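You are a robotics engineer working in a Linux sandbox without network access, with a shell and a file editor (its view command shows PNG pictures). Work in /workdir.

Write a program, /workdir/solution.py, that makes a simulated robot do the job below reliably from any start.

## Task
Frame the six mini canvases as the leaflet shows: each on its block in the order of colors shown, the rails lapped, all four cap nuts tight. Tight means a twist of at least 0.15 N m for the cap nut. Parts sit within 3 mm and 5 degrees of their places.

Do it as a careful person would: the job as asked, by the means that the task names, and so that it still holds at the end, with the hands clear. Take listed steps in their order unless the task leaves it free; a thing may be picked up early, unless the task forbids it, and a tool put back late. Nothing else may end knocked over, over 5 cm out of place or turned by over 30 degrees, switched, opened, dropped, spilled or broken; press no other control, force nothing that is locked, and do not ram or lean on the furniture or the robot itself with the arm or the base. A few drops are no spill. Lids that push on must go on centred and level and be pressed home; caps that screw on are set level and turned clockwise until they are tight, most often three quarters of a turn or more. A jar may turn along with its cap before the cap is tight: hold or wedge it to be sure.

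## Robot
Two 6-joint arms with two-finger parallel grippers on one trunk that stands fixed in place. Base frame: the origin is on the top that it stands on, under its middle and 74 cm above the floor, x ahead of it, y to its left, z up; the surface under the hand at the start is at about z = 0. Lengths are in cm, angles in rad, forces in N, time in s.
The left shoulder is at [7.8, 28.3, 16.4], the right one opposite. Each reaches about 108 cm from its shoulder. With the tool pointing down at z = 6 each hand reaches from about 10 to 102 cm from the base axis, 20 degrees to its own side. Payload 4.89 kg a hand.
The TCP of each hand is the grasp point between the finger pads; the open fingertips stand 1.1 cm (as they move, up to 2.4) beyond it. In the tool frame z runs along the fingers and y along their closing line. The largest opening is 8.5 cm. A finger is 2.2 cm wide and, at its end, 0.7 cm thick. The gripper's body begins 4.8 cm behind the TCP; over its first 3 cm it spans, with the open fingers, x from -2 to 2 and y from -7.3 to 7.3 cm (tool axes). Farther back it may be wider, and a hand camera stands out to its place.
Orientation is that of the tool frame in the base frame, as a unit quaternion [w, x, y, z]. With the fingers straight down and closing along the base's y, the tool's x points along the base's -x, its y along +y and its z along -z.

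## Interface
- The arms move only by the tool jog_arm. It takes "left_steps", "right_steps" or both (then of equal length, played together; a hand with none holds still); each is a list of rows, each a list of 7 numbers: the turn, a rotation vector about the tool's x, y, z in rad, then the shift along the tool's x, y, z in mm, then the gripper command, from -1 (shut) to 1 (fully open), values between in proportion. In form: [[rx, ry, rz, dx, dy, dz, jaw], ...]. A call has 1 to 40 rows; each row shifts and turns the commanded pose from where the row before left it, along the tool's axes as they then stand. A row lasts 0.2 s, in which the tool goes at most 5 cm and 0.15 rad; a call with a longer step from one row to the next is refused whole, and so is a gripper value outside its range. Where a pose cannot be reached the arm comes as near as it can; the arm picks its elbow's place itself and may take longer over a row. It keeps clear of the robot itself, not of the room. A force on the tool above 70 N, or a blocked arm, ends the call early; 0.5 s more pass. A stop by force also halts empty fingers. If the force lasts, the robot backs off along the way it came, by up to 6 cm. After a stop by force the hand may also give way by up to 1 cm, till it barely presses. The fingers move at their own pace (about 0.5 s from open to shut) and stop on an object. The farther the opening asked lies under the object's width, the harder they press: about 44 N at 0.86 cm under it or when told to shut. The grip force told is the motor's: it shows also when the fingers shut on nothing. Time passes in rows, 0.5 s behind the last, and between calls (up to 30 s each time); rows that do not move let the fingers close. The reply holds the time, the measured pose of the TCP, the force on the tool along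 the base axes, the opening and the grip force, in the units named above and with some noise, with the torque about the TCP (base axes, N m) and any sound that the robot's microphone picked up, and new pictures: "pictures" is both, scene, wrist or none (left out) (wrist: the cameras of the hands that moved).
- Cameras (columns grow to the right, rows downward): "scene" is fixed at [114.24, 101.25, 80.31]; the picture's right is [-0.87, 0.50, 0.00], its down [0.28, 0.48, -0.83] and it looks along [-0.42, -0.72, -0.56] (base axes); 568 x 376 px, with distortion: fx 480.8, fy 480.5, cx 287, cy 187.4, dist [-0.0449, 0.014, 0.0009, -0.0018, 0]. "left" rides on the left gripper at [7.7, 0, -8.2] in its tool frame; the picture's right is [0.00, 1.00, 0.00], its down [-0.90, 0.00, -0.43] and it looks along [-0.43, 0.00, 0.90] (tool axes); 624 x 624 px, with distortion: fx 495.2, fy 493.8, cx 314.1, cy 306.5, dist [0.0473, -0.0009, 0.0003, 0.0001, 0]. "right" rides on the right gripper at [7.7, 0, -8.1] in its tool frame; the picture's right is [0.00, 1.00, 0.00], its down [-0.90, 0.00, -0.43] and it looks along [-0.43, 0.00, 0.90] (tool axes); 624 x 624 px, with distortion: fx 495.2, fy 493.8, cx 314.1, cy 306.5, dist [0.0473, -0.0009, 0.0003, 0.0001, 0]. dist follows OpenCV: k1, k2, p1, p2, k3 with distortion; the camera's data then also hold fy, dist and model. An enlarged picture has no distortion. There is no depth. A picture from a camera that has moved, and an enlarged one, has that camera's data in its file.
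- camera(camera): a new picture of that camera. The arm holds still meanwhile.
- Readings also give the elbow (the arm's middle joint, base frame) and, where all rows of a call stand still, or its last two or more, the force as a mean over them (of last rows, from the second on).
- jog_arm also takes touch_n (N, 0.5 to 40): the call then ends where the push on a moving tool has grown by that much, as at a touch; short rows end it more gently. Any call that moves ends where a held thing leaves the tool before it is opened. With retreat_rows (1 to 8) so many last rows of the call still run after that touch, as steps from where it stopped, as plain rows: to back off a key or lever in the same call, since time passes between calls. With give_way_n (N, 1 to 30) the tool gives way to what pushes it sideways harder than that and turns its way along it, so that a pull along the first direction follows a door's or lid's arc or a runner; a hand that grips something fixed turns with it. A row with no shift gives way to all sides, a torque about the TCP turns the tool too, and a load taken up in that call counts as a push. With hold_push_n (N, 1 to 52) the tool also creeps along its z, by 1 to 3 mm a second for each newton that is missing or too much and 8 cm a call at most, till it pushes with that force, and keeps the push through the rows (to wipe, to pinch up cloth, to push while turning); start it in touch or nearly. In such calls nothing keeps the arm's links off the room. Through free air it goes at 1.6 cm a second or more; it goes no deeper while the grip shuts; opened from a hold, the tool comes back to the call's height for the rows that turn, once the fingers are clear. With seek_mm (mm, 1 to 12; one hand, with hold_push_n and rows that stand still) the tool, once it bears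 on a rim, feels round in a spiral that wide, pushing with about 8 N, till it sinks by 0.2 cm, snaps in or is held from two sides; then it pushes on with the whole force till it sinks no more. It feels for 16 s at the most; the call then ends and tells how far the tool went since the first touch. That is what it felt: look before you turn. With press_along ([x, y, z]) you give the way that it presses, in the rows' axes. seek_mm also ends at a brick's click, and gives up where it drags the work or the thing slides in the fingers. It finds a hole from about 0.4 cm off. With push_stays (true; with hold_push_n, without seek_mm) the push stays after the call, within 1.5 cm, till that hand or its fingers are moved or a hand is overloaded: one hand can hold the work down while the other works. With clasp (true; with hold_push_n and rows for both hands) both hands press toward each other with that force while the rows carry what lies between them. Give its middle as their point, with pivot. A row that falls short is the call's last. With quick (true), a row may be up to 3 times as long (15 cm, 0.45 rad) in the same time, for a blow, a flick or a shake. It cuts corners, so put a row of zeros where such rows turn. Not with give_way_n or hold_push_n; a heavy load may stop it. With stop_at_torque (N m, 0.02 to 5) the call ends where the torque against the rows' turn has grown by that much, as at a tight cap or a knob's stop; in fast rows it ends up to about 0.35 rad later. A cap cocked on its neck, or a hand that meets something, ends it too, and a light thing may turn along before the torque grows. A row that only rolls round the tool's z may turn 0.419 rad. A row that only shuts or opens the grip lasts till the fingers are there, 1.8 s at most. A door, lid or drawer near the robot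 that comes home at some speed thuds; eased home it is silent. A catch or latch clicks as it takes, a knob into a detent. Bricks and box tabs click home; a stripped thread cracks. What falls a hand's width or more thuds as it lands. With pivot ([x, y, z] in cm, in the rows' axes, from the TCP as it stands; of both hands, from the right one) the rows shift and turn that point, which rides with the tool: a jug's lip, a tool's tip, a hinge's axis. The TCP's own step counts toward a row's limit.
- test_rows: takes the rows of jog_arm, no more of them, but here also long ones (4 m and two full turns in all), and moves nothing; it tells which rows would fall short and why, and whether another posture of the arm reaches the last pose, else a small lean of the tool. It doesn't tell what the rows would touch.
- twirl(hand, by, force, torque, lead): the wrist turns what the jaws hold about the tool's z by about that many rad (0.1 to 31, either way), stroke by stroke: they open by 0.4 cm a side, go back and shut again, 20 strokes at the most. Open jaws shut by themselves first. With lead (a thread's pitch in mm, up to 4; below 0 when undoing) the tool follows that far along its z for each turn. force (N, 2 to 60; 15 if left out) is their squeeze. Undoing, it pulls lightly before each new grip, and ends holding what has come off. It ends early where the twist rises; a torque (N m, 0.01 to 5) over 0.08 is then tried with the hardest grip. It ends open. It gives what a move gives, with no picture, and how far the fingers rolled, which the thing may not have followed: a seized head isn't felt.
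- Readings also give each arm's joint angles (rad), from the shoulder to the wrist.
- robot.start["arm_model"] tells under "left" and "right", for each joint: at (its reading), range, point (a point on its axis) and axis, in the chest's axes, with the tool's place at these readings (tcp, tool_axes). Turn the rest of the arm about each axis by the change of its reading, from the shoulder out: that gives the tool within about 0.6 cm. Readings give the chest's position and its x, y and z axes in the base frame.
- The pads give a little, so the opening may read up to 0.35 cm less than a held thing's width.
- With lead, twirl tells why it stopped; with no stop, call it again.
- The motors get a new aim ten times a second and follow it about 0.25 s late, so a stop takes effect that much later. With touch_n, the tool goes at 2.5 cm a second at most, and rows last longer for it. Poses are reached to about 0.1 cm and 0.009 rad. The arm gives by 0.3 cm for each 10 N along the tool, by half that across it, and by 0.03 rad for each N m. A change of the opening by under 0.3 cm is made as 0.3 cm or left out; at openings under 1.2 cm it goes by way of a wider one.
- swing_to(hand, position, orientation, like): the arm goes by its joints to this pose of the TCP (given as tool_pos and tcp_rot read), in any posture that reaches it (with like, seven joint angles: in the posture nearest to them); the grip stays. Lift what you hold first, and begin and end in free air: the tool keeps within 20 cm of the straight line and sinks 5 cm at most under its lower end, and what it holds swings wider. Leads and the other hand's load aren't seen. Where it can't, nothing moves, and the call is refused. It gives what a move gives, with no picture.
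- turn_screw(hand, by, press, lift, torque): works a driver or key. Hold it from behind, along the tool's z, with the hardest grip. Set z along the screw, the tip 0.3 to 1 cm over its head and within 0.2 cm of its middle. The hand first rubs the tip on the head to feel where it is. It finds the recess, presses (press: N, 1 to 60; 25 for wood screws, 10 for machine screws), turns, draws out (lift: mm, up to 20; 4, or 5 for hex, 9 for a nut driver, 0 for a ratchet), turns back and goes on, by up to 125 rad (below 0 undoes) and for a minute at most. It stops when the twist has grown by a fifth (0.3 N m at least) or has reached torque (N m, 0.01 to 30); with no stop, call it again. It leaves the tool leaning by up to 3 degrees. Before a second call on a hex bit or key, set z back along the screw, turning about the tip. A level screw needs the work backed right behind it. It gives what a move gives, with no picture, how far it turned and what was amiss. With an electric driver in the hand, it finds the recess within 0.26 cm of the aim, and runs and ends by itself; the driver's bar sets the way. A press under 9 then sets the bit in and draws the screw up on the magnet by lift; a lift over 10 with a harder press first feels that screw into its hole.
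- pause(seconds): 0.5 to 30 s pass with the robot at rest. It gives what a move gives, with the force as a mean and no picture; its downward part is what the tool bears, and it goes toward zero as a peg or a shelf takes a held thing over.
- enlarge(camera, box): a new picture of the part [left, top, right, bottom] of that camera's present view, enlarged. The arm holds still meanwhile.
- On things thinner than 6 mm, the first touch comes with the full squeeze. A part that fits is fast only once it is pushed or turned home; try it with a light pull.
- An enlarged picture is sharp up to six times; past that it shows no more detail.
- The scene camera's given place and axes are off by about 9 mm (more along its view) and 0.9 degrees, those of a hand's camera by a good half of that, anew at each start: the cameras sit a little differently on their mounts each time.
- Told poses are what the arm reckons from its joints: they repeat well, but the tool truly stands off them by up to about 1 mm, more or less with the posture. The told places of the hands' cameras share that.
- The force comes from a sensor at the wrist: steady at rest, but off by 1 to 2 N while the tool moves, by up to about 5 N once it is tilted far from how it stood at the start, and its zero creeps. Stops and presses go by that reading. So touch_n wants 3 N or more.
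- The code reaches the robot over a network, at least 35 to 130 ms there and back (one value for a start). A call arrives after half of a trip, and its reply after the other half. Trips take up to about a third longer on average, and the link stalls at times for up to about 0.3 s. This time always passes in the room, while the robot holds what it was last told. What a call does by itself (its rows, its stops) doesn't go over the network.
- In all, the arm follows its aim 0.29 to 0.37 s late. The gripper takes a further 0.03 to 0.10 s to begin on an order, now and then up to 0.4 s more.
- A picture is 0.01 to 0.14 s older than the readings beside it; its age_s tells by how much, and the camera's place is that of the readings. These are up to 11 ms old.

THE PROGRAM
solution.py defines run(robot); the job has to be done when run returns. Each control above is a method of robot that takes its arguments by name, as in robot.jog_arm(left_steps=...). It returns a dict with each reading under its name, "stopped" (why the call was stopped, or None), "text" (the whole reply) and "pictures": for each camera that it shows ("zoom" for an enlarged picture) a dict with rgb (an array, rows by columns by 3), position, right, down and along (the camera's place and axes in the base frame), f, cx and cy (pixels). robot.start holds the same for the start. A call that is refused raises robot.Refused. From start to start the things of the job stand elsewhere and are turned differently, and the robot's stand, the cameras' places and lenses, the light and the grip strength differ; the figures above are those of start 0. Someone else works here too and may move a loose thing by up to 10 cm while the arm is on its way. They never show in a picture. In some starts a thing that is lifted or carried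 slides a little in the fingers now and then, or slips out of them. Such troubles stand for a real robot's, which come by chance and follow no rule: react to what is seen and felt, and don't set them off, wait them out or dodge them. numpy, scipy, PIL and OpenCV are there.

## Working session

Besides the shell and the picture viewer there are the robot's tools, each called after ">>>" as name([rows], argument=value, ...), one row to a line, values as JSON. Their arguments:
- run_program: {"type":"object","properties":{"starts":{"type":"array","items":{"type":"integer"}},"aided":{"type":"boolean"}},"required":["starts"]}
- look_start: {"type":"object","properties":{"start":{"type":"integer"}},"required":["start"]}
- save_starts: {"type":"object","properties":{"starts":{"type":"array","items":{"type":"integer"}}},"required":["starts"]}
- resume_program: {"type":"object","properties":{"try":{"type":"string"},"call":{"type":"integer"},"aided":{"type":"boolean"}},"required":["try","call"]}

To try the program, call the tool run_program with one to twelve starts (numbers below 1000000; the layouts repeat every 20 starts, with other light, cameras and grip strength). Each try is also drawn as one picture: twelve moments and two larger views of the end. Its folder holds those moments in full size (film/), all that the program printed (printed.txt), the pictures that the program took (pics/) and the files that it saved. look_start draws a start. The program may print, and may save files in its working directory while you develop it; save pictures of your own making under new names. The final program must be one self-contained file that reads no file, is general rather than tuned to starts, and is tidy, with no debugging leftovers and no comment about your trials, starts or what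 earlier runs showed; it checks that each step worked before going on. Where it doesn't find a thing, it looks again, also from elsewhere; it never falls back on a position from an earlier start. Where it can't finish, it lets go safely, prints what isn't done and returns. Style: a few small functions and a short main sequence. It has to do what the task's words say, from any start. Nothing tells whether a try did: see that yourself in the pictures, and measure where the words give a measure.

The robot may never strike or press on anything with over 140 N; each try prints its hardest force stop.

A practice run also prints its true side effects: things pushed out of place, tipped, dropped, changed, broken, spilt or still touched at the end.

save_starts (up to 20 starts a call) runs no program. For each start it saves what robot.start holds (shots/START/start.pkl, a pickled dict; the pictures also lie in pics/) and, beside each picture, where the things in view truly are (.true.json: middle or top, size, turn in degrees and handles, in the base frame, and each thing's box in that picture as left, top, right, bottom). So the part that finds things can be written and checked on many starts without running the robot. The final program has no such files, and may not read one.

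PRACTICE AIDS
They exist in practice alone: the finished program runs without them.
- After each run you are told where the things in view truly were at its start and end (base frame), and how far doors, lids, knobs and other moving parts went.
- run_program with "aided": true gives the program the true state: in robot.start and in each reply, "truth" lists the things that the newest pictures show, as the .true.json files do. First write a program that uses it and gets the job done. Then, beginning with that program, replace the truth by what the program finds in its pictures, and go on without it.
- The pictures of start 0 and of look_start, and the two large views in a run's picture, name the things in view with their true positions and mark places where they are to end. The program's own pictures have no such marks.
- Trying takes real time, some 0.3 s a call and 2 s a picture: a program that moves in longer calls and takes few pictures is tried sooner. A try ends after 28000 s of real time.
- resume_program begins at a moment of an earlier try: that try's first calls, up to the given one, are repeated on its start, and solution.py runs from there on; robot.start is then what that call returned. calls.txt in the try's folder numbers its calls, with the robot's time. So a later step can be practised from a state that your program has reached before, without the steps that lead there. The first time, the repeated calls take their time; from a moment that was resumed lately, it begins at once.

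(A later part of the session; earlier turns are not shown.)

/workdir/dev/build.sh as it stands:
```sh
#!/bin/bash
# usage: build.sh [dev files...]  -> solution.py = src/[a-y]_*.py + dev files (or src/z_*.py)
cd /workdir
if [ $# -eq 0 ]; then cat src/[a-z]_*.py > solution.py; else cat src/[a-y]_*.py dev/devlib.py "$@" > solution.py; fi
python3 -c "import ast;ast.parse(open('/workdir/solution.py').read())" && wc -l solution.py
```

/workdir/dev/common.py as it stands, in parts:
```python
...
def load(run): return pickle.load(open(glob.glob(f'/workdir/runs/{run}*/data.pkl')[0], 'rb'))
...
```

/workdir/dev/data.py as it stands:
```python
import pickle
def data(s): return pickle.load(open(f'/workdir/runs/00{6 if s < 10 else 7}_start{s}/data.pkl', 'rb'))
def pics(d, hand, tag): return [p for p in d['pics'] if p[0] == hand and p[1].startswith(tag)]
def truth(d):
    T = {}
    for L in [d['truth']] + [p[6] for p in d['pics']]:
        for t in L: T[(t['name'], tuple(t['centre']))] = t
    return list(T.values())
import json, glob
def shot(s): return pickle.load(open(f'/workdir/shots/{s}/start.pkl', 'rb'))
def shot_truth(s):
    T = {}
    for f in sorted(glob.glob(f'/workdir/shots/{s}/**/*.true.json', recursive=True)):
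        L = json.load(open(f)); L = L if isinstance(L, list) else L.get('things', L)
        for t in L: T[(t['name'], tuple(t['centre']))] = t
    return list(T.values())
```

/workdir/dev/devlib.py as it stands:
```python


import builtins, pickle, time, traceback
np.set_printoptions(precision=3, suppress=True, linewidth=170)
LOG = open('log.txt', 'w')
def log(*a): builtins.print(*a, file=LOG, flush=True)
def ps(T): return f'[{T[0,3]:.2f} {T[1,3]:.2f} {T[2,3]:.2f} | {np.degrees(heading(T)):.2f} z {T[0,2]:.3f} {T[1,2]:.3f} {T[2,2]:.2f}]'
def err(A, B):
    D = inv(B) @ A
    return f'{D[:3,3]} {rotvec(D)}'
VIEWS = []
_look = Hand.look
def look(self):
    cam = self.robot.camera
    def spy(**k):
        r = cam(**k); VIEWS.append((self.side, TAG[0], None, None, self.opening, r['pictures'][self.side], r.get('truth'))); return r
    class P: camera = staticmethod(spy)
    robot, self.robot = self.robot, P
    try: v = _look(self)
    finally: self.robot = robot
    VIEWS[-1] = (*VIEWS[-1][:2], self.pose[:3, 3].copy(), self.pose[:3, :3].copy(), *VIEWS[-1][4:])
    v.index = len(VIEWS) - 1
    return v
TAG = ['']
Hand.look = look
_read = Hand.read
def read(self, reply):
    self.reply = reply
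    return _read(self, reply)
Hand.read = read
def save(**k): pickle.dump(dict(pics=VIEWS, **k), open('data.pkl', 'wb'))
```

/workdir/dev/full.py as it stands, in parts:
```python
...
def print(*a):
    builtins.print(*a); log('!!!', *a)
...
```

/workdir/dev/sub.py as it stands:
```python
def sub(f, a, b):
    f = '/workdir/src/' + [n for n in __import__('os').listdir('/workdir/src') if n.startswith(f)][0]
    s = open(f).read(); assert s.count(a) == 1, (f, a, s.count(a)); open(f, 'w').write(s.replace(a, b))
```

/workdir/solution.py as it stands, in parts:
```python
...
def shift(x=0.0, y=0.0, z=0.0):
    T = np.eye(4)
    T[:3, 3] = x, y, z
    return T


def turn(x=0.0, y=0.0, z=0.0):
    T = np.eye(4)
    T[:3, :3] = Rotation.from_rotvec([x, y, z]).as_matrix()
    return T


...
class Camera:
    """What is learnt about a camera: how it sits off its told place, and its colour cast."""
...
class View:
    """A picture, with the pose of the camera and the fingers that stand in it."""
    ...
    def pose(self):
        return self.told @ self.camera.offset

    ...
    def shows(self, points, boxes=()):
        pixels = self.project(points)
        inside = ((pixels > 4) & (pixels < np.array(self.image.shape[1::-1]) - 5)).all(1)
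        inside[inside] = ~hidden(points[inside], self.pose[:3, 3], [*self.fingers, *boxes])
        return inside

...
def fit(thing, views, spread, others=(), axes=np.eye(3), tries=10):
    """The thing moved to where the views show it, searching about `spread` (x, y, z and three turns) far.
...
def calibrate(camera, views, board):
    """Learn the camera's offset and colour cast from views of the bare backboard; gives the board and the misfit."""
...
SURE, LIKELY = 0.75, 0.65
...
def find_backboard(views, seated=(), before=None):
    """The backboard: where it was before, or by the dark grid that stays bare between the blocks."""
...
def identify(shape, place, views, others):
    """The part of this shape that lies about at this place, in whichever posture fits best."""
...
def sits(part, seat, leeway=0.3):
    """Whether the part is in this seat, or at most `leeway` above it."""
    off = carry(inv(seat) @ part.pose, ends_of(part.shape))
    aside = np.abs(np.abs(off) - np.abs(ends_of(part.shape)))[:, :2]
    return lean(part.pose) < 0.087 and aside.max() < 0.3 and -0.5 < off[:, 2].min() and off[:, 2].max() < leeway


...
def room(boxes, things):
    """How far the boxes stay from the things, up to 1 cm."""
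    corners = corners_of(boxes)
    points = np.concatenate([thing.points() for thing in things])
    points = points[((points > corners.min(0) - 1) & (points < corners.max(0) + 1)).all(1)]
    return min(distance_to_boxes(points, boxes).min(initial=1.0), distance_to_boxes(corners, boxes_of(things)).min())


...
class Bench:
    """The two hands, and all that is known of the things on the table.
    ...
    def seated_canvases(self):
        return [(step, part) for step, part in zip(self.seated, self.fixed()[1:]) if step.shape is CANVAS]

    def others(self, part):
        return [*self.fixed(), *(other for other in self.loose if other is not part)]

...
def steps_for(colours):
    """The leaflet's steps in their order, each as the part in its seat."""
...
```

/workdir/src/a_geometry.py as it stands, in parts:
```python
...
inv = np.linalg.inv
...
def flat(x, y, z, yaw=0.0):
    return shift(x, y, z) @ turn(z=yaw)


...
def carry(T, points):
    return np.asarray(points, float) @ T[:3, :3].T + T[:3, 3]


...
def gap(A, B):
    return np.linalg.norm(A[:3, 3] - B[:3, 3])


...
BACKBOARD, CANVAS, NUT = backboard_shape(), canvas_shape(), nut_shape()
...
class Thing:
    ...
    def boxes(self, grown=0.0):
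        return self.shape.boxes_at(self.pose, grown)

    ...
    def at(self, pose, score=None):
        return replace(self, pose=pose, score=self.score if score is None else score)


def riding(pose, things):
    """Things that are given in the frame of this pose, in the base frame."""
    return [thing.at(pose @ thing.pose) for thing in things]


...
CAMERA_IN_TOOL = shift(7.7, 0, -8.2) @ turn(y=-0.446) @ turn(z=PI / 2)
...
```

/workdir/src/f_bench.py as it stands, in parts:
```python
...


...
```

```bash
cd /workdir && cp solution.py dev/solution_035.py && python3 - <<'EOF'
import sys
sys.path.insert(0, '/workdir/dev')
from sub import sub
sub('f', '''def review_canvases(bench, views):
    """Put back on the list any seated canvas that has been knocked off its block; one that is covered has to wait."""
    for step, canvas in bench.seated_canvases():
        if not (bench.loose and room(canvas.boxes(0.5), bench.loose) < 0):
            del bench.seated[step]
            seen = identify(CANVAS, canvas.pose, views, bench.others(None))
            if seen.score > LIKELY and sits(seen, bench.board.pose @ step.pose, 0.55):
                bench.seated[step] = canvas.at(inv(bench.board.pose) @ canvas.pose)
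''', '''def on_its_block(bench, step, views, board):
    """Whether the views show this step's canvas in its seat, with the backboard at this pose."""
    rest = riding(board, [part for other, part in bench.seated.items() if other is not step])
    seen = identify(CANVAS, board @ bench.seated[step].pose, views, [bench.board.at(board), *rest, *bench.loose])
    return seen.score > LIKELY and sits(seen, board @ step.pose, 0.55)


def review_canvases(bench, views):
    """Put back on the list any seated canvas that has been knocked off its block; one that is covered has to wait.

    The frame may shift between one hand's pictures and the other's, so in doubt each hand's are judged by themselves.
    """
    bare = [step for step, canvas in bench.seated_canvases()
            if not (bench.loose and room(canvas.boxes(0.5), bench.loose) < 0)]
    doubtful = [step for step in bare if not on_its_block(bench, step, views, bench.board.pose)]
    for hand in bench.hands:
        own = [view for view in views if view.camera is hand.camera]
        if doubtful and own:
            board = find_backboard(own, bench.seated.values(), bench.board)
            doubtful = [step for step in doubtful if not on_its_block(bench, step, own, board.pose)]
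    for step in doubtful:
        del bench.seated[step]
''')
EOF
grep -n "def riding" -A4 src/*.py; grep -n "class Thing" -B2 -A26 src/a_geometry.py; grep -n "def frame_shape" -A10 src/*.py
cat > dev/t_rev2.py <<'EOF'
import json, types
from common import *
from PIL import Image
run = '/workdir/runs/035_start15694'
num = lambda f: int(os.path.basename(f).split('_')[0])
files = sorted((f for f in glob.glob(f'{run}/pics/*.png') if 'scene' not in f), key=num)[2:]
cams = dict(left=Camera(), right=Camera())
def view(f):
    p = json.load(open(f[:-3] + 'json')); p['rgb'] = np.array(Image.open(f).convert('RGB'))
    v = View(p, cams[f.split('_')[-1][:-4]]); tool = v.told @ inv(CAMERA_IN_TOOL)
    return View(p, v.camera, tool)
board = Thing('b', BACKBOARD, flat(54.7, -0.1, 0, np.radians(-173)))
for side in cams:
    vs = [v for v in map(view, [f for f in files[:45] if side in f]) if v.shows(carry(board.pose, [[0, 0, 2.2]])).all() and gap(v.pose, board.pose) < 36 and fit(board, [v], (0.7, 0.7, 0.5, 0.01, 0.01, 0.03), tries=1).score > 0.6]
    board, mis = calibrate(cams[side], vs[:8], board)
b = Bench.__new__(Bench); b.hands = [types.SimpleNamespace(camera=cams[s]) for s in ('right', 'left')]
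b.steps = steps_for([None] * 6); b.loose = []; b.board = board
for lo, hi in ((617, 650), (656, 689), (694, 728), (733, 767), (772, 805)):
    views = [view(f) for f in files if lo <= num(f) <= hi]
    b.seated = {s: s for s in b.steps}
    b.board = find_backboard(views, b.seated.values(), b.board)
    pooled = [s.name[-1] for s in b.steps[:6] if not on_its_block(b, s, views, b.board.pose)]
    t = time.time(); review_canvases(b, views)
    print(lo, b.board.pose[:2, 3], 'doubted with pooled views:', pooled, 'unseated now:', [s.name for s in b.to_do], f'{time.time() - t:.0f}s', flush=True)
EOF
cd dev && timeout 560 python3 t_rev2.py
```

```text
src/a_geometry.py:235:def riding(pose, things):
src/a_geometry.py-236-    """Things that are given in the frame of this pose, in the base frame."""
src/a_geometry.py-237-    return [thing.at(pose @ thing.pose) for thing in things]
src/a_geometry.py-238-
src/a_geometry.py-239-
216-
217-@dataclass(eq=False)
218:class Thing:
219-    name: str
220-    shape: Shape
221-    pose: np.ndarray
222-    score: float = 0.0
223-    colour: np.ndarray = None
224-
225-    def boxes(self, grown=0.0):
226-        return self.shape.boxes_at(self.pose, grown)
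227-
228-    def points(self):
229-        return carry(self.pose, self.shape.points)
230-
231-    def at(self, pose, score=None):
232-        return replace(self, pose=pose, score=self.score if score is None else score)
233-
234-
235-def riding(pose, things):
236-    """Things that are given in the frame of this pose, in the base frame."""
237-    return [thing.at(pose @ thing.pose) for thing in things]
238-
239-
240-def boxes_of(things, grown=0.0):
241-    return [box for thing in things for box in thing.boxes(grown)]
242-
243-
244-def frame_shape(seated):
src/a_geometry.py:244:def frame_shape(seated):
src/a_geometry.py-245-    """The backboard and the parts that are seated on it, as one shape."""
src/a_geometry.py-246-    edges = [np.concatenate([carry(part.pose, part.shape.edges[:, :2]), part.shape.edges[:, 2:] @ part.pose[:3, :3].T], 1)
src/a_geometry.py-247-             for part in seated]
src/a_geometry.py-248-    shape = Shape([BACKBOARD.edges, *edges], [], BACKBOARD.size, 0.1)
src/a_geometry.py-249-    shape.boxes = [*BACKBOARD.boxes, *boxes_of(seated)]
src/a_geometry.py-250-    return shape
src/a_geometry.py-251-
src/a_geometry.py-252-
src/a_geometry.py-253-# ---------------------------------------------------------------- the gripper's shape
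src/a_geometry.py-254-
617 [55.134 -0.159] doubted with pooled views: ['1', '3', '6'] unseated now: [] 23s
656 [55.96  -0.105] doubted with pooled views: [] unseated now: [] 5s
694 [57.05   0.022] doubted with pooled views: ['2'] unseated now: [] 24s
733 [58.097  0.157] doubted with pooled views: [] unseated now: [] 5s
772 [59.213  0.346] doubted with pooled views: ['4'] unseated now: [] 22s
```

```bash
cd /workdir/dev && sed '/^for lo, hi in/,$d' t_rev2.py > t_rev3.py && cat >> t_rev3.py <<'EOF'
views = [view(f) for f in files if 259 <= num(f) <= 293]
b.seated = {s: s for s in b.steps[:6]}
b.board = find_backboard(views, b.seated.values(), b.board); review_canvases(b, views)
print('blocks 5 and 6 truly empty ->', [s.name for s in b.to_do if s.shape is CANVAS], flush=True)
views = [view(f) for f in files if 925 <= num(f) <= 958]
b.steps[1] = b.steps[1].at(shift(0.5, 0, 0) @ b.steps[1].pose); b.steps[3] = b.steps[3].at(b.steps[3].pose @ turn(z=0.15))
b.seated = {s: s for s in b.steps}; b.board = b.board.at(flat(62, 0.9, 0, np.radians(-160)))
b.board = find_backboard(views, b.seated.values(), b.board); review_canvases(b, views)
print('seat 2 moved 5 mm, seat 4 turned 8.6 deg ->', [s.name for s in b.to_do], flush=True)
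EOF
timeout 500 python3 t_rev3.py; cd /workdir && dev/build.sh && awk 'length > 125' solution.py | wc -l && (python3 -m pyflakes solution.py 2>&1 | head) ; diff dev/solution_035.py solution.py
```

```text
blocks 5 and 6 truly empty -> ['canvas on block 1', 'canvas on block 2']
seat 2 moved 5 mm, seat 4 turned 8.6 deg -> ['canvas on block 2', 'canvas on block 4']
1592 solution.py
0
python3.13: No module named pyflakes
1243a1244,1250
> def on_its_block(bench, step, views, board):
>     """Whether the views show this step's canvas in its seat, with the backboard at this pose."""
>     rest = riding(board, [part for other, part in bench.seated.items() if other is not step])
>     seen = identify(CANVAS, board @ bench.seated[step].pose, views, [bench.board.at(board), *rest, *bench.loose])
>     return seen.score > LIKELY and sits(seen, board @ step.pose, 0.55)
> 
> 
1245,1251c1252,1265
<     """Put back on the list any seated canvas that has been knocked off its block; one that is covered has to wait."""
<     for step, canvas in bench.seated_canvases():
<         if not (bench.loose and room(canvas.boxes(0.5), bench.loose) < 0):
<             del bench.seated[step]
<             seen = identify(CANVAS, canvas.pose, views, bench.others(None))
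<             if seen.score > LIKELY and sits(seen, bench.board.pose @ step.pose, 0.55):
<                 bench.seated[step] = canvas.at(inv(bench.board.pose) @ canvas.pose)
---
>     """Put back on the list any seated canvas that has been knocked off its block; one that is covered has to wait.
> 
>     The frame may shift between one hand's pictures and the other's, so in doubt each hand's are judged by themselves.
>     """
>     bare = [step for step, canvas in bench.seated_canvases()
>             if not (bench.loose and room(canvas.boxes(0.5), bench.loose) < 0)]
>     doubtful = [step for step in bare if not on_its_block(bench, step, views, bench.board.pose)]
>     for hand in bench.hands:
>         own = [view for view in views if view.camera is hand.camera]
>         if doubtful and own:
>             board = find_backboard(own, bench.seated.values(), bench.board)
>             doubtful = [step for step in doubtful if not on_its_block(bench, step, own, board.pose)]
>     for step in doubtful:
>         del bench.seated[step]
```

```bash
cd /workdir/dev && python3 - <<'EOF'
from common import *
st = steps_for([None] * 6)
for yaw in (-173, 7):
    print(yaw, [(s.name[-1], np.round((flat(54.7, -0.1, 0, np.radians(yaw)) @ s.pose)[:2, 3], 1).tolist()) for s in st[:6]])
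EOF
```

```text
-173 [('1', [48.3, -5.1]), ('2', [55.2, -4.3]), ('3', [62.2, -3.4]), ('4', [47.2, 3.2]), ('5', [54.2, 4.1]), ('6', [61.1, 4.9])]
7 [('1', [61.1, 4.9]), ('2', [54.2, 4.1]), ('3', [47.2, 3.2]), ('4', [62.2, -3.4]), ('5', [55.2, -4.3]), ('6', [48.3, -5.1])]
```

>>> run_program(starts=[15694])

```text
start 15694: the program ran to its end; ended at 1596 s after 594 calls; force stops 0; side effects: none; picture: runs/036_start15694/film.png
truly, at the start (base frame, cm): frame backboard middle [54.7, -0.1, 2.2], turned -173.0 degrees; long rail middle [55.3, -37.4, 1.9], turned 176.0 degrees; short rail middle [56.8, -31.7, 1.9], turned 176.0 degrees; long rail middle [56.2, -25.8, 1.9], turned 176.0 degrees; short rail middle [57.6, -20.1, 1.9], turned 176.0 degrees; purple mini canvas middle [44.5, 31.0, 1.5], turned 90.0 degrees; pink mini canvas middle [55.5, 39.5, 1.5], turned 90.0 degrees; orange mini canvas middle [44.5, 22.5, 1.5], turned 90.0 degrees; yellow mini canvas middle [55.6, 25.3, 1.5], turned 88.0 degrees; teal mini canvas middle [44.5, 39.5, 1.5], turned 90.0 degrees; blue mini canvas middle [64.7, 34.8, 1.5], turned 71.0 degrees; cap nut middle [63.7, 24.2, 1.6], turned -33.0 degrees; cap nut middle [66.6, 19.6, 1.6], turned 149.0 degrees; cap nut middle [61.9, 19.2, 1.6], turned 104.0 degrees; cap nut middle [62.0, 41.4, 1.6], turned 105.0 degrees; parts board middle [52.5, 31.0, 0.5], turned 90.0 degrees
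truly, at the end (base frame, cm): frame backboard middle [54.5, -0.1, 2.2], turned -173.0 degrees; long rail middle [55.7, -10.2, 2.4], turned -173.0 degrees; short rail middle [67.1, 1.4, 2.4], turned -83.0 degrees; long rail middle [53.4, 10.2, 2.4], turned -173.0 degrees; short rail middle [42.0, -1.6, 2.4], turned -84.0 degrees; purple mini canvas middle [47.0, 3.3, 2.6], turned 6.0 degrees; pink mini canvas middle [54.0, 4.1, 2.6], turned 6.0 degrees; orange mini canvas middle [61.0, 4.9, 2.6], turned 7.0 degrees; yellow mini canvas middle [48.0, -5.0, 2.6], turned 7.0 degrees; teal mini canvas middle [55.0, -4.2, 2.6], turned 7.0 degrees; blue mini canvas middle [61.9, -3.4, 2.6], turned 7.0 degrees; cap nut middle [40.8, 8.6, 4.1], turned -61.0 degrees; cap nut middle [65.8, 11.5, 4.1], turned 138.0 degrees; cap nut middle [68.2, -8.7, 4.1], turned 53.0 degrees; cap nut middle [43.2, -11.7, 4.1], turned 33.0 degrees; paint-stained t-shirt middle [29.0, -53.5, 5.4], its own corners (two of the hem, then the upper outer ends) [[26.9, -62.9, 0.2], [27.3, -59.2, 0.1], [36.8, -63.3, 2.1], [30.6, -63.0, 0.2]], the middle of its top edge [28.9, -48.6, 9.9], 12% lying open
At the canvas on block 1: the fingers missed the canvas.
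At the canvas on block 1: the canvas is not where it was.
At the canvas on block 5: the arm stopped in row 2 (left hand): the held thing left the tool; the commanded pose is now the measured one.
```

>>> run_program(starts=[30001,31103,32205,33307,34409,35510,36612,37714,38816,39918])

```text
start 30001: the program ran to its end; ended at 1446 s after 537 calls; force stops 0; side effects: none; picture: runs/037_start30001/film.png
truly, at the start (base frame, cm): frame backboard middle [50.2, 0.6, 2.2], turned -12.0 degrees; long rail middle [49.3, -37.6, 1.9], turned 170.0 degrees; short rail middle [51.3, -32.1, 1.9], turned 170.0 degrees; long rail middle [51.3, -26.2, 1.9], turned 170.0 degrees; short rail middle [48.0, -20.1, 1.9], turned -12.0 degrees; purple mini canvas middle [44.5, 31.0, 1.5], turned 90.0 degrees; pink mini canvas middle [55.5, 39.5, 1.5], turned 90.0 degrees; orange mini canvas middle [46.7, 20.1, 1.5], turned -18.0 degrees; yellow mini canvas middle [58.7, 19.4, 1.5], turned -91.0 degrees; teal mini canvas middle [44.5, 39.5, 1.5], turned 90.0 degrees; blue mini canvas middle [54.0, 30.7, 1.5], turned 175.0 degrees; cap nut middle [67.6, 35.8, 1.6], turned 93.0 degrees; cap nut middle [69.9, 24.0, 1.0], turned 85.0 degrees; cap nut middle [62.4, 30.1, 1.6], turned -66.0 degrees; cap nut middle [59.9, 34.3, 1.6], turned 125.0 degrees; parts board middle [52.5, 31.0, 0.5], turned 90.0 degrees
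truly, at the end (base frame, cm): frame backboard middle [49.9, 0.7, 2.2], turned -12.0 degrees; long rail middle [47.8, -9.3, 2.4], turned 168.0 degrees; short rail middle [37.5, 3.3, 2.4], turned -102.0 degrees; long rail middle [52.1, 10.8, 2.4], turned 168.0 degrees; short rail middle [62.3, -1.8, 2.4], turned 78.0 degrees; purple mini canvas middle [56.0, -4.8, 2.6], turned -12.0 degrees; pink mini canvas middle [49.1, -3.4, 2.6], turned -12.0 degrees; orange mini canvas middle [42.2, -2.0, 2.6], turned -12.0 degrees; yellow mini canvas middle [57.7, 3.4, 2.6], turned 169.0 degrees; teal mini canvas middle [50.8, 4.8, 2.6], turned -12.0 degrees; blue mini canvas middle [44.0, 6.2, 2.6], turned 168.0 degrees; cap nut middle [39.6, 13.2, 4.1], turned 44.0 degrees; cap nut middle [35.5, -6.8, 4.1], turned -64.0 degrees; cap nut middle [60.2, -11.8, 4.1], turned -120.0 degrees; cap nut middle [64.3, 8.2, 4.1], turned 72.0 degrees; paint-stained t-shirt middle [29.0, -53.5, 5.4], its own corners (two of the hem, then the upper outer ends) [[26.9, -62.9, 0.2], [27.3, -59.2, 0.1], [36.8, -63.4, 2.1], [30.6, -63.0, 0.2]], the middle of its top edge [28.9, -48.6, 9.9], 12% lying open

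start 31103: the program ran to its end; ended at 1893 s after 797 calls; force stops 0; side effects: none; picture: runs/037_start31103/film.png
truly, at the start (base frame, cm): frame backboard middle [47.6, 3.5, 2.2], turned 90.0 degrees; long rail middle [48.8, -39.4, 1.9], turned -9.0 degrees; short rail middle [54.1, -32.3, 1.9], turned 177.0 degrees; long rail middle [53.5, -26.5, 1.9], turned 177.0 degrees; short rail middle [54.8, -15.1, 1.1], turned -5.0 degrees; purple mini canvas middle [44.5, 31.0, 1.5], turned 90.0 degrees; pink mini canvas middle [55.5, 39.5, 1.5], turned 90.0 degrees; orange mini canvas middle [46.4, 23.4, 1.5], turned 90.0 degrees; yellow mini canvas middle [55.5, 22.5, 1.5], turned 90.0 degrees; teal mini canvas middle [44.5, 39.5, 1.5], turned 90.0 degrees; blue mini canvas middle [55.5, 31.0, 1.5], turned 90.0 degrees; cap nut middle [64.5, 22.3, 1.6], turned 90.0 degrees; cap nut middle [70.0, 21.9, 1.0], turned -93.0 degrees; cap nut middle [66.4, 36.4, 1.6], turned 143.0 degrees; cap nut middle [63.6, 26.2, 1.6], turned 68.0 degrees; parts board middle [52.5, 31.0, 0.5], turned 90.0 degrees
truly, at the end (base frame, cm): frame backboard middle [47.2, 3.7, 2.2], turned 92.0 degrees; long rail middle [36.9, 3.5, 2.4], turned -88.0 degrees; short rail middle [46.9, 16.4, 2.4], turned -179.0 degrees; long rail middle [57.4, 4.0, 2.4], turned -89.0 degrees; short rail middle [47.6, -8.9, 2.4], turned 1.0 degrees; purple mini canvas middle [43.1, -3.4, 2.6], turned 92.0 degrees; pink mini canvas middle [43.0, 3.6, 2.6], turned 92.0 degrees; orange mini canvas middle [42.8, 10.6, 2.6], turned 92.0 degrees; yellow mini canvas middle [51.6, -3.2, 2.6], turned 91.0 degrees; teal mini canvas middle [51.4, 3.8, 2.6], turned 92.0 degrees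; blue mini canvas middle [51.2, 10.8, 2.6], turned 91.0 degrees; cap nut middle [57.0, 16.6, 4.1], turned 56.0 degrees; cap nut middle [36.6, 16.0, 4.1], turned 159.0 degrees; cap nut middle [57.7, -8.6, 4.1], turned 79.0 degrees; cap nut middle [37.3, -9.2, 4.1], turned 44.0 degrees; paint-stained t-shirt middle [29.0, -53.5, 5.4], its own corners (two of the hem, then the upper outer ends) [[26.9, -62.9, 0.2], [27.3, -59.2, 0.1], [36.8, -63.4, 2.1], [30.6, -63.0, 0.2]], the middle of its top edge [28.9, -48.6, 9.9], 12% lying open
At the canvas on block 1: the fingers missed the canvas.
At the canvas on block 6: the arm stopped in row 4 (left hand): the held thing left the tool; the commanded pose is now the measured one.
At the short rail 1: the short rail does not go in.
At the cap nut 2: the arm stopped in row 4 (left hand): the held thing left the tool; the commanded pose is now the measured one.

start 32205: the program ran to its end; ended at 2427 s after 1010 calls; force stops 0; side effects: none; picture: runs/037_start32205/film.png
truly, at the start (base frame, cm): frame backboard middle [53.9, -4.0, 2.2], turned 1.0 degrees; long rail middle [54.2, -39.0, 1.9], turned 176.0 degrees; short rail middle [55.6, -33.2, 1.9], turned 176.0 degrees; long rail middle [59.5, -27.5, 1.9], turned 170.0 degrees; short rail middle [56.5, -21.7, 1.9], turned 176.0 degrees; purple mini canvas middle [49.5, 31.0, 1.5], turned 90.0 degrees; pink mini canvas middle [60.5, 39.5, 1.5], turned 90.0 degrees; orange mini canvas middle [50.7, 22.2, 1.5], turned 106.0 degrees; yellow mini canvas middle [60.5, 22.5, 1.5], turned 90.0 degrees; teal mini canvas middle [49.5, 39.5, 1.5], turned 90.0 degrees; blue mini canvas middle [60.5, 31.0, 1.5], turned 90.0 degrees; cap nut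 middle [74.5, 18.2, 1.0], turned 58.0 degrees; cap nut middle [74.8, 27.2, 1.0], turned 83.0 degrees; cap nut middle [67.2, 26.8, 1.6], turned 76.0 degrees; cap nut middle [67.2, 41.0, 1.6], turned -144.0 degrees; parts board middle [57.5, 31.0, 0.5], turned 90.0 degrees
truly, at the end (base frame, cm): frame backboard middle [53.7, -4.0, 2.2], turned 1.0 degrees; long rail middle [53.7, 6.3, 2.4], turned 1.0 degrees; short rail middle [66.4, -3.8, 2.4], turned -89.0 degrees; long rail middle [53.9, -14.2, 2.4], turned -179.0 degrees; short rail middle [41.1, -4.1, 2.4], turned -90.0 degrees; purple mini canvas middle [46.7, 0.2, 2.6], turned 1.0 degrees; pink mini canvas middle [53.7, 0.3, 2.6], turned 1.0 degrees; orange mini canvas middle [60.6, 0.3, 2.6], turned -179.0 degrees; yellow mini canvas middle [46.8, -8.2, 2.6], turned 1.0 degrees; teal mini canvas middle [53.8, -8.1, 2.6], turned 1.0 degrees; blue mini canvas middle [60.8, -8.1, 2.6], turned 0.0 degrees; cap nut middle [66.5, -14.0, 4.1], turned -44.0 degrees; cap nut middle [41.0, 6.1, 4.1], turned 39.0 degrees; cap nut middle [41.3, -14.3, 4.1], turned 1.0 degrees; cap nut middle [66.2, 6.4, 4.1], turned -17.0 degrees; paint-stained t-shirt middle [34.0, -53.5, 5.4], its own corners (two of the hem, then the upper outer ends) [[31.9, -62.9, 0.2], [32.3, -59.2, 0.1], [41.8, -63.4, 2.1], [35.6, -63.0, 0.2]], the middle of its top edge [33.9, -48.6, 9.9], 12% lying open
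At the canvas on block 1: the arm stopped in row 4 (left hand): the held thing left the tool; the commanded pose is now the measured one.
At the canvas on block 4: the arm stopped in row 13 (left hand): the held thing left the tool; the commanded pose is now the measured one.
At the canvas on block 6: the canvas is not where it was.
At the long rail 2: the arm stopped in row 4 (right hand): the held thing left the tool; the commanded pose is now the measured one.
At the cap nut 1: the arm stopped in row 11 (left hand): the held thing left the tool; the commanded pose is now the measured one.
At the cap nut 2: the arm stopped in row 8 (left hand): the held thing left the tool; the commanded pose is now the measured one.
At the cap nut 3: the arm stopped in row 5 (left hand): the held thing left the tool; the commanded pose is now the measured one.
At the cap nut 4: the fingers met something beside the cap nut.
At the cap nut 4: the arm stopped in row 8 (left hand): the held thing left the tool; the commanded pose is now the measured one.

start 33307: the program ran to its end; ended at 1434 s after 558 calls; force stops 0; side effects: none; picture: runs/037_start33307/film.png
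truly, at the start (base frame, cm): frame backboard middle [65.9, 3.9, 2.2], turned -91.0 degrees; long rail middle [58.7, -34.7, 1.9], turned -175.0 degrees; short rail middle [58.7, -26.2, 1.9], turned -179.0 degrees; long rail middle [59.8, -20.4, 1.9], turned 10.0 degrees; short rail middle [58.5, -14.6, 1.9], turned -179.0 degrees; purple mini canvas middle [49.5, 36.0, 1.5], turned 90.0 degrees; pink mini canvas middle [63.1, 44.9, 1.5], turned -97.0 degrees; orange mini canvas middle [49.5, 24.4, 1.5], turned 147.0 degrees; yellow mini canvas middle [60.5, 27.5, 1.5], turned 90.0 degrees; teal mini canvas middle [50.8, 46.3, 1.5], turned 47.0 degrees; blue mini canvas middle [60.5, 36.0, 1.5], turned 90.0 degrees; cap nut middle [72.9, 28.0, 1.6], turned 69.0 degrees; cap nut middle [69.5, 33.1, 1.6], turned 90.0 degrees; cap nut middle [71.5, 40.5, 1.6], turned -114.0 degrees; cap nut middle [69.5, 44.7, 1.6], turned 90.0 degrees; leaflet middle [25.2, 0.3, 13.3], turned 81.0 degrees
truly, at the end (base frame, cm): frame backboard middle [65.7, 3.9, 2.2], turned -91.0 degrees; long rail middle [76.0, 3.8, 2.4], turned -91.0 degrees; short rail middle [65.9, 16.6, 2.4], turned 179.0 degrees; long rail middle [55.4, 4.1, 2.4], turned -91.0 degrees; short rail middle [65.6, -8.7, 2.4], turned 179.0 degrees; purple mini canvas middle [61.4, -3.1, 2.6], turned 90.0 degrees; pink mini canvas middle [61.6, 3.9, 2.6], turned -91.0 degrees; orange mini canvas middle [61.6, 10.9, 2.6], turned 89.0 degrees; yellow mini canvas middle [69.9, -3.2, 2.6], turned 89.0 degrees; teal mini canvas middle [69.9, 3.8, 2.6], turned 89.0 degrees; blue mini canvas middle [70.0, 10.8, 2.6], turned 89.0 degrees; cap nut middle [55.7, 16.6, 4.1], turned 49.0 degrees; cap nut middle [76.1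, 16.4, 4.1], turned 48.0 degrees; cap nut middle [55.3, -8.6, 4.1], turned -165.0 degrees; cap nut middle [75.7, -8.8, 4.1], turned 22.0 degrees; paint-stained t-shirt middle [34.0, -48.5, 5.4], its own corners (two of the hem, then the upper outer ends) [[31.9, -57.9, 0.2], [32.3, -54.2, 0.1], [41.8, -58.4, 2.1], [35.6, -58.0, 0.2]], the middle of its top edge [33.9, -43.6, 9.9], 12% lying open
At the canvas on block 1: the arm stopped in row 4 (left hand): the held thing left the tool; the commanded pose is now the measured one.

start 34409: the program ran to its end; ended at 1432 s after 557 calls; force stops 0; side effects: none; picture: runs/037_start34409/film.png
truly, at the start (base frame, cm): frame backboard middle [59.2, 1.0, 2.2], turned 17.0 degrees; long rail middle [56.0, -39.7, 1.9], turned 171.0 degrees; short rail middle [57.9, -34.1, 1.9], turned 171.0 degrees; long rail middle [57.8, -28.2, 1.9], turned 171.0 degrees; short rail middle [59.7, -22.7, 1.9], turned 171.0 degrees; purple mini canvas middle [49.5, 31.0, 1.5], turned 90.0 degrees; pink mini canvas middle [60.5, 39.5, 1.5], turned 90.0 degrees; orange mini canvas middle [49.5, 22.5, 1.5], turned 90.0 degrees; yellow mini canvas middle [64.6, 21.7, 1.5], turned -16.0 degrees; teal mini canvas middle [49.5, 39.5, 1.5], turned 90.0 degrees; blue mini canvas middle [60.5, 31.0, 1.5], turned 90.0 degrees; cap nut middle [71.8, 19.7, 1.6], turned 170.0 degrees; cap nut middle [71.5, 32.8, 1.6], turned -52.0 degrees; cap nut middle [74.9, 38.3, 1.0], turned -94.0 degrees; cap nut middle [69.5, 39.7, 1.6], turned 90.0 degrees; parts board middle [57.4, -31.1, 0.5], turned 81.0 degrees
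truly, at the end (base frame, cm): frame backboard middle [59.1, 1.0, 2.2], turned 17.0 degrees; long rail middle [56.1, 10.9, 2.4], turned -163.0 degrees; short rail middle [71.2, 4.7, 2.4], turned -73.0 degrees; long rail middle [62.1, -8.8, 2.4], turned -163.0 degrees; short rail middle [47.0, -2.7, 2.4], turned -73.0 degrees; purple mini canvas middle [51.1, 3.0, 2.6], turned 16.0 degrees; pink mini canvas middle [57.8, 5.0, 2.6], turned 18.0 degrees; orange mini canvas middle [64.5, 7.1, 2.6], turned 17.0 degrees; yellow mini canvas middle [53.7, -5.1, 2.6], turned 18.0 degrees; teal mini canvas middle [60.3, -3.0, 2.6], turned 17.0 degrees; blue mini canvas middle [67.0, -0.9, 2.6], turned 17.0 degrees; cap nut middle [74.1, -5.0, 4.1], turned 126.0 degrees; cap nut middle [44.0, 7.0, 4.1], turned -91.0 degrees; cap nut middle [68.1, 14.5, 4.1], turned -108.0 degrees; cap nut middle [50.1, -12.5, 4.1], turned 12.0 degrees; paint-stained t-shirt middle [34.0, -53.5, 5.4], its own corners (two of the hem, then the upper outer ends) [[31.9, -62.9, 0.2], [32.3, -59.2, 0.1], [41.8, -63.4, 2.1], [35.6, -63.0, 0.2]], the middle of its top edge [33.9, -48.6, 9.9], 12% lying open

start 35510: the program ran to its end; ended at 1428 s after 530 calls; force stops 0; side effects: none; picture: runs/037_start35510/film.png
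truly, at the start (base frame, cm): frame backboard middle [54.7, 1.4, 2.2], turned 92.0 degrees; long rail middle [48.3, -38.8, 1.9], turned 7.0 degrees; short rail middle [54.0, -32.9, 1.9], turned -177.0 degrees; long rail middle [52.7, -27.1, 1.9], turned -177.0 degrees; short rail middle [46.0, -21.2, 1.9], turned 171.0 degrees; purple mini canvas middle [44.5, 31.0, 1.5], turned 90.0 degrees; pink mini canvas middle [55.5, 39.5, 1.5], turned 90.0 degrees; orange mini canvas middle [49.4, 21.6, 1.5], turned 92.0 degrees; yellow mini canvas middle [66.1, 22.6, 1.5], turned -98.0 degrees; teal mini canvas middle [44.5, 39.5, 1.5], turned 90.0 degrees; blue mini canvas middle [59.2, 30.8, 1.5], turned -172.0 degrees; cap nut middle [67.1, 33.5, 1.6], turned 139.0 degrees; cap nut middle [52.6, 31.3, 1.6], turned 54.0 degrees; cap nut middle [56.7, 17.5, 1.0], turned -175.0 degrees; cap nut middle [64.5, 39.7, 1.6], turned 90.0 degrees; parts board middle [52.5, 31.0, 0.5], turned 90.0 degrees
truly, at the end (base frame, cm): frame backboard middle [54.4, 1.3, 2.2], turned 92.0 degrees; long rail middle [44.2, 1.1, 2.4], turned 92.0 degrees; short rail middle [54.9, -11.3, 2.4], turned -179.0 degrees; long rail middle [64.7, 1.6, 2.4], turned 92.0 degrees; short rail middle [54.1, 14.0, 2.4], turned -178.0 degrees; purple mini canvas middle [50.5, -5.7, 2.6], turned 92.0 degrees; pink mini canvas middle [50.3, 1.2, 2.6], turned 92.0 degrees; orange mini canvas middle [50.1, 8.2, 2.6], turned 92.0 degrees; yellow mini canvas middle [58.9, -5.6, 2.6], turned -88.0 degrees; teal mini canvas middle [58.6, 1.5, 2.6], turned 92.0 degrees; blue mini canvas middle [58.4, 8.5, 2.6], turned 92.0 degrees; cap nut middle [64.2, 14.3, 4.1], turned 102.0 degrees; cap nut middle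 [65.0, -10.9, 4.1], turned 12.0 degrees; cap nut middle [43.8, 13.6, 4.1], turned -82.0 degrees; cap nut middle [44.6, -11.6, 4.1], turned 17.0 degrees; paint-stained t-shirt middle [29.0, -53.5, 5.4], its own corners (two of the hem, then the upper outer ends) [[26.9, -62.9, 0.2], [27.3, -59.2, 0.1], [36.8, -63.3, 2.1], [30.6, -63.0, 0.2]], the middle of its top edge [28.9, -48.6, 9.9], 12% lying open

start 36612: the program ran to its end; ended at 1476 s after 556 calls; force stops 0; side effects: none; picture: runs/037_start36612/film.png
truly, at the start (base frame, cm): frame backboard middle [51.1, 1.0, 2.2], turned 78.0 degrees; long rail middle [53.0, -38.3, 1.9], turned -179.0 degrees; short rail middle [59.5, -31.4, 1.9], turned -172.0 degrees; long rail middle [52.8, -26.7, 1.9], turned -179.0 degrees; short rail middle [53.6, -20.9, 1.9], turned -179.0 degrees; purple mini canvas middle [44.5, 31.0, 1.5], turned 90.0 degrees; pink mini canvas middle [55.5, 39.5, 1.5], turned 90.0 degrees; orange mini canvas middle [44.5, 22.5, 1.5], turned 90.0 degrees; yellow mini canvas middle [55.5, 22.5, 1.5], turned 90.0 degrees; teal mini canvas middle [44.5, 39.5, 1.5], turned 90.0 degrees; blue mini canvas middle [55.5, 31.0, 1.5], turned 90.0 degrees; cap nut middle [61.2, 33.7, 1.6], turned 88.0 degrees; cap nut middle [64.9, 32.1, 1.6], turned 62.0 degrees; cap nut middle [67.3, 23.1, 1.6], turned -159.0 degrees; cap nut middle [70.0, 40.1, 1.0], turned -88.0 degrees; parts board middle [52.5, 31.0, 0.5], turned 90.0 degrees
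truly, at the end (base frame, cm): frame backboard middle [50.8, 1.1, 2.2], turned 77.0 degrees; long rail middle [60.8, -1.0, 2.4], turned -103.0 degrees; short rail middle [48.1, -11.2, 2.4], turned 167.0 degrees; long rail middle [40.8, 3.4, 2.4], turned 77.0 degrees; short rail middle [53.6, 13.5, 2.4], turned 167.0 degrees; purple mini canvas middle [45.2, -4.8, 2.6], turned 78.0 degrees; pink mini canvas middle [46.7, 2.0, 2.6], turned 78.0 degrees; orange mini canvas middle [48.3, 8.9, 2.6], turned 77.0 degrees; yellow mini canvas middle [53.4, -6.6, 2.6], turned 77.0 degrees; teal mini canvas middle [54.9, 0.2, 2.6], turned 78.0 degrees; blue mini canvas middle [56.5, 7.1, 2.6], turned 77.0 degrees; cap nut middle [58.0, -13.4, 4.1], turned -32.0 degrees; cap nut middle [38.1, -8.9, 4.1], turned 16.0 degrees; cap nut middle [63.5, 11.2, 4.1], turned 167.0 degrees; cap nut middle [43.6, 15.7, 4.1], turned -72.0 degrees; paint-stained t-shirt middle [29.0, -53.5, 5.4], its own corners (two of the hem, then the upper outer ends) [[26.9, -62.9, 0.2], [27.3, -59.2, 0.1], [36.8, -63.4, 2.1], [30.6, -63.0, 0.2]], the middle of its top edge [28.9, -48.6, 9.9], 12% lying open
At the long rail 1: the fingers met something beside the long rail.

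start 37714: the program ran to its end; ended at 1327 s after 492 calls; force stops 0; side effects: none; picture: runs/037_start37714/film.png
truly, at the start (base frame, cm): frame backboard middle [54.7, -0.1, 2.2], turned -173.0 degrees; long rail middle [55.3, -37.4, 1.9], turned 176.0 degrees; short rail middle [56.8, -31.7, 1.9], turned 176.0 degrees; long rail middle [56.2, -25.8, 1.9], turned 176.0 degrees; short rail middle [57.6, -20.1, 1.9], turned 176.0 degrees; purple mini canvas middle [44.5, 31.0, 1.5], turned 90.0 degrees; pink mini canvas middle [55.5, 39.5, 1.5], turned 90.0 degrees; orange mini canvas middle [44.5, 22.5, 1.5], turned 90.0 degrees; yellow mini canvas middle [55.6, 25.3, 1.5], turned 88.0 degrees; teal mini canvas middle [44.5, 39.5, 1.5], turned 90.0 degrees; blue mini canvas middle [64.7, 34.8, 1.5], turned 71.0 degrees; cap nut middle [63.7, 24.2, 1.6], turned -33.0 degrees; cap nut middle [66.6, 19.6, 1.6], turned 149.0 degrees; cap nut middle [61.9, 19.2, 1.6], turned 104.0 degrees; cap nut middle [62.0, 41.4, 1.6], turned 105.0 degrees; parts board middle [52.5, 31.0, 0.5], turned 90.0 degrees
truly, at the end (base frame, cm): frame backboard middle [54.5, -0.1, 2.2], turned -173.0 degrees; long rail middle [55.7, -10.3, 2.4], turned -173.0 degrees; short rail middle [67.1, 1.5, 2.4], turned -83.0 degrees; long rail middle [53.3, 10.1, 2.4], turned -173.0 degrees; short rail middle [42.0, -1.6, 2.4], turned -84.0 degrees; purple mini canvas middle [47.1, 3.2, 2.6], turned 7.0 degrees; pink mini canvas middle [54.0, 4.1, 2.6], turned 7.0 degrees; orange mini canvas middle [60.9, 4.9, 2.6], turned 7.0 degrees; yellow mini canvas middle [48.1, -5.1, 2.6], turned 7.0 degrees; teal mini canvas middle [55.0, -4.3, 2.6], turned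 7.0 degrees; blue mini canvas middle [62.0, -3.4, 2.6], turned 7.0 degrees; cap nut middle [40.8, 8.5, 4.1], turned -65.0 degrees; cap nut middle [65.8, 11.6, 4.1], turned 135.0 degrees; cap nut middle [68.2, -8.7, 4.1], turned 57.0 degrees; cap nut middle [43.2, -11.7, 4.1], turned 31.0 degrees; paint-stained t-shirt middle [29.0, -53.5, 5.4], its own corners (two of the hem, then the upper outer ends) [[26.9, -62.9, 0.2], [27.3, -59.2, 0.1], [36.8, -63.3, 2.1], [30.6, -63.0, 0.2]], the middle of its top edge [28.9, -48.6, 9.9], 12% lying open

start 38816: the program ran to its end; ended at 1392 s after 538 calls; force stops 0; side effects: none; picture: runs/037_start38816/film.png
truly, at the start (base frame, cm): frame backboard middle [49.0, -0.4, 2.2], turned -83.0 degrees; long rail middle [50.6, -39.5, 1.9], turned 171.0 degrees; short rail middle [52.4, -34.0, 1.9], turned 171.0 degrees; long rail middle [52.3, -28.1, 1.9], turned 171.0 degrees; short rail middle [54.2, -22.5, 1.9], turned 171.0 degrees; purple mini canvas middle [44.5, 31.0, 1.5], turned 90.0 degrees; pink mini canvas middle [64.9, 37.1, 1.5], turned 47.0 degrees; orange mini canvas middle [44.5, 22.5, 1.5], turned 90.0 degrees; yellow mini canvas middle [54.5, 18.5, 1.4], turned -90.0 degrees; teal mini canvas middle [47.2, 40.6, 1.5], turned -99.0 degrees; blue mini canvas middle [55.5, 31.0, 1.5], turned 90.0 degrees; cap nut middle [61.0, 22.9, 1.6], turned -113.0 degrees; cap nut middle [60.4, 17.1, 1.0], turned -5.0 degrees; cap nut middle [69.9, 30.9, 1.0], turned -83.0 degrees; cap nut middle [57.1, 25.0, 1.6], turned 163.0 degrees; parts board middle [52.5, 31.0, 0.5], turned 90.0 degrees
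truly, at the end (base frame, cm): frame backboard middle [48.6, -0.3, 2.2], turned -83.0 degrees; long rail middle [38.4, -1.4, 2.4], turned -83.0 degrees; short rail middle [47.2, 12.3, 2.4], turned -173.0 degrees; long rail middle [58.8, 0.9, 2.4], turned -83.0 degrees; short rail middle [50.2, -12.8, 2.4], turned -174.0 degrees; purple mini canvas middle [45.3, -7.7, 2.6], turned 96.0 degrees; pink mini canvas middle [44.5, -0.8, 2.6], turned 97.0 degrees; orange mini canvas middle [43.7, 6.2, 2.6], turned 97.0 degrees; yellow mini canvas middle [53.7, -6.7, 2.6], turned -84.0 degrees; teal mini canvas middle [52.8, 0.2, 2.6], turned -83.0 degrees; blue mini canvas middle [52.0, 7.1, 2.6], turned 97.0 degrees; cap nut middle [40.0, -14.0, 4.1], turned -150.0 degrees; cap nut middle [37.0, 11.0, 4.1], turned -43.0 degrees; cap nut middle [57.3, 13.4, 4.1], turned -69.0 degrees; cap nut middle [60.3, -11.6, 4.1], turned 49.0 degrees; paint-stained t-shirt middle [29.0, -53.5, 5.4], its own corners (two of the hem, then the upper outer ends) [[26.9, -62.9, 0.2], [27.3, -59.2, 0.1], [36.8, -63.3, 2.1], [30.6, -63.0, 0.2]], the middle of its top edge [28.9, -48.6, 9.9], 12% lying open

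start 39918: the program ran to its end; ended at 1391 s after 543 calls; force stops 0; side effects: none; picture: runs/037_start39918/film.png
truly, at the start (base frame, cm): frame backboard middle [54.7, 4.1, 2.2], turned 93.0 degrees; long rail middle [57.0, -33.5, 1.9], turned 170.0 degrees; short rail middle [52.8, -27.4, 1.9], turned 176.0 degrees; long rail middle [52.2, -21.5, 1.9], turned 176.0 degrees; short rail middle [53.6, -15.8, 1.9], turned 176.0 degrees; purple mini canvas middle [44.5, 36.0, 1.5], turned 90.0 degrees; pink mini canvas middle [55.5, 44.5, 1.5], turned 90.0 degrees; orange mini canvas middle [46.2, 25.3, 1.5], turned 163.0 degrees; yellow mini canvas middle [55.5, 27.5, 1.5], turned 90.0 degrees; teal mini canvas middle [45.4, 46.4, 1.5], turned 122.0 degrees; blue mini canvas middle [55.5, 36.0, 1.5], turned 90.0 degrees; cap nut middle [63.4, 26.1, 1.6], turned 147.0 degrees; cap nut middle [67.7, 30.8, 1.6], turned 85.0 degrees; cap nut middle [66.7, 35.7, 1.6], turned 16.0 degrees; cap nut middle [67.4, 43.4, 1.6], turned -59.0 degrees; leaflet middle [21.4, 12.9, 13.3], turned 92.0 degrees
truly, at the end (base frame, cm): frame backboard middle [54.5, 4.3, 2.2], turned 93.0 degrees; long rail middle [44.2, 3.9, 2.4], turned -87.0 degrees; short rail middle [53.8, 17.0, 2.4], turned -177.0 degrees; long rail middle [64.7, 4.9, 2.4], turned -87.0 degrees; short rail middle [55.2, -8.2, 2.4], turned -177.0 degrees; purple mini canvas middle [50.7, -2.9, 2.6], turned 93.0 degrees; pink mini canvas middle [50.3, 4.1, 2.6], turned 93.0 degrees; orange mini canvas middle [49.9, 11.0, 2.6], turned 93.0 degrees; yellow mini canvas middle [59.1, -2.5, 2.6], turned 93.0 degrees; teal mini canvas middle [58.7, 4.5, 2.6], turned 93.0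 degrees; blue mini canvas middle [58.3, 11.5, 2.6], turned 93.0 degrees; cap nut middle [65.3, -7.7, 4.1], turned 101.0 degrees; cap nut middle [64.0, 17.5, 4.1], turned 51.0 degrees; cap nut middle [43.6, 16.4, 4.1], turned -18.0 degrees; cap nut middle [45.0, -8.8, 4.1], turned -160.0 degrees; paint-stained t-shirt middle [29.0, -48.5, 5.4], its own corners (two of the hem, then the upper outer ends) [[26.9, -57.9, 0.2], [27.3, -54.2, 0.1], [36.8, -58.4, 2.1], [30.6, -58.0, 0.2]], the middle of its top edge [28.9, -43.6, 9.9], 12% lying open
```

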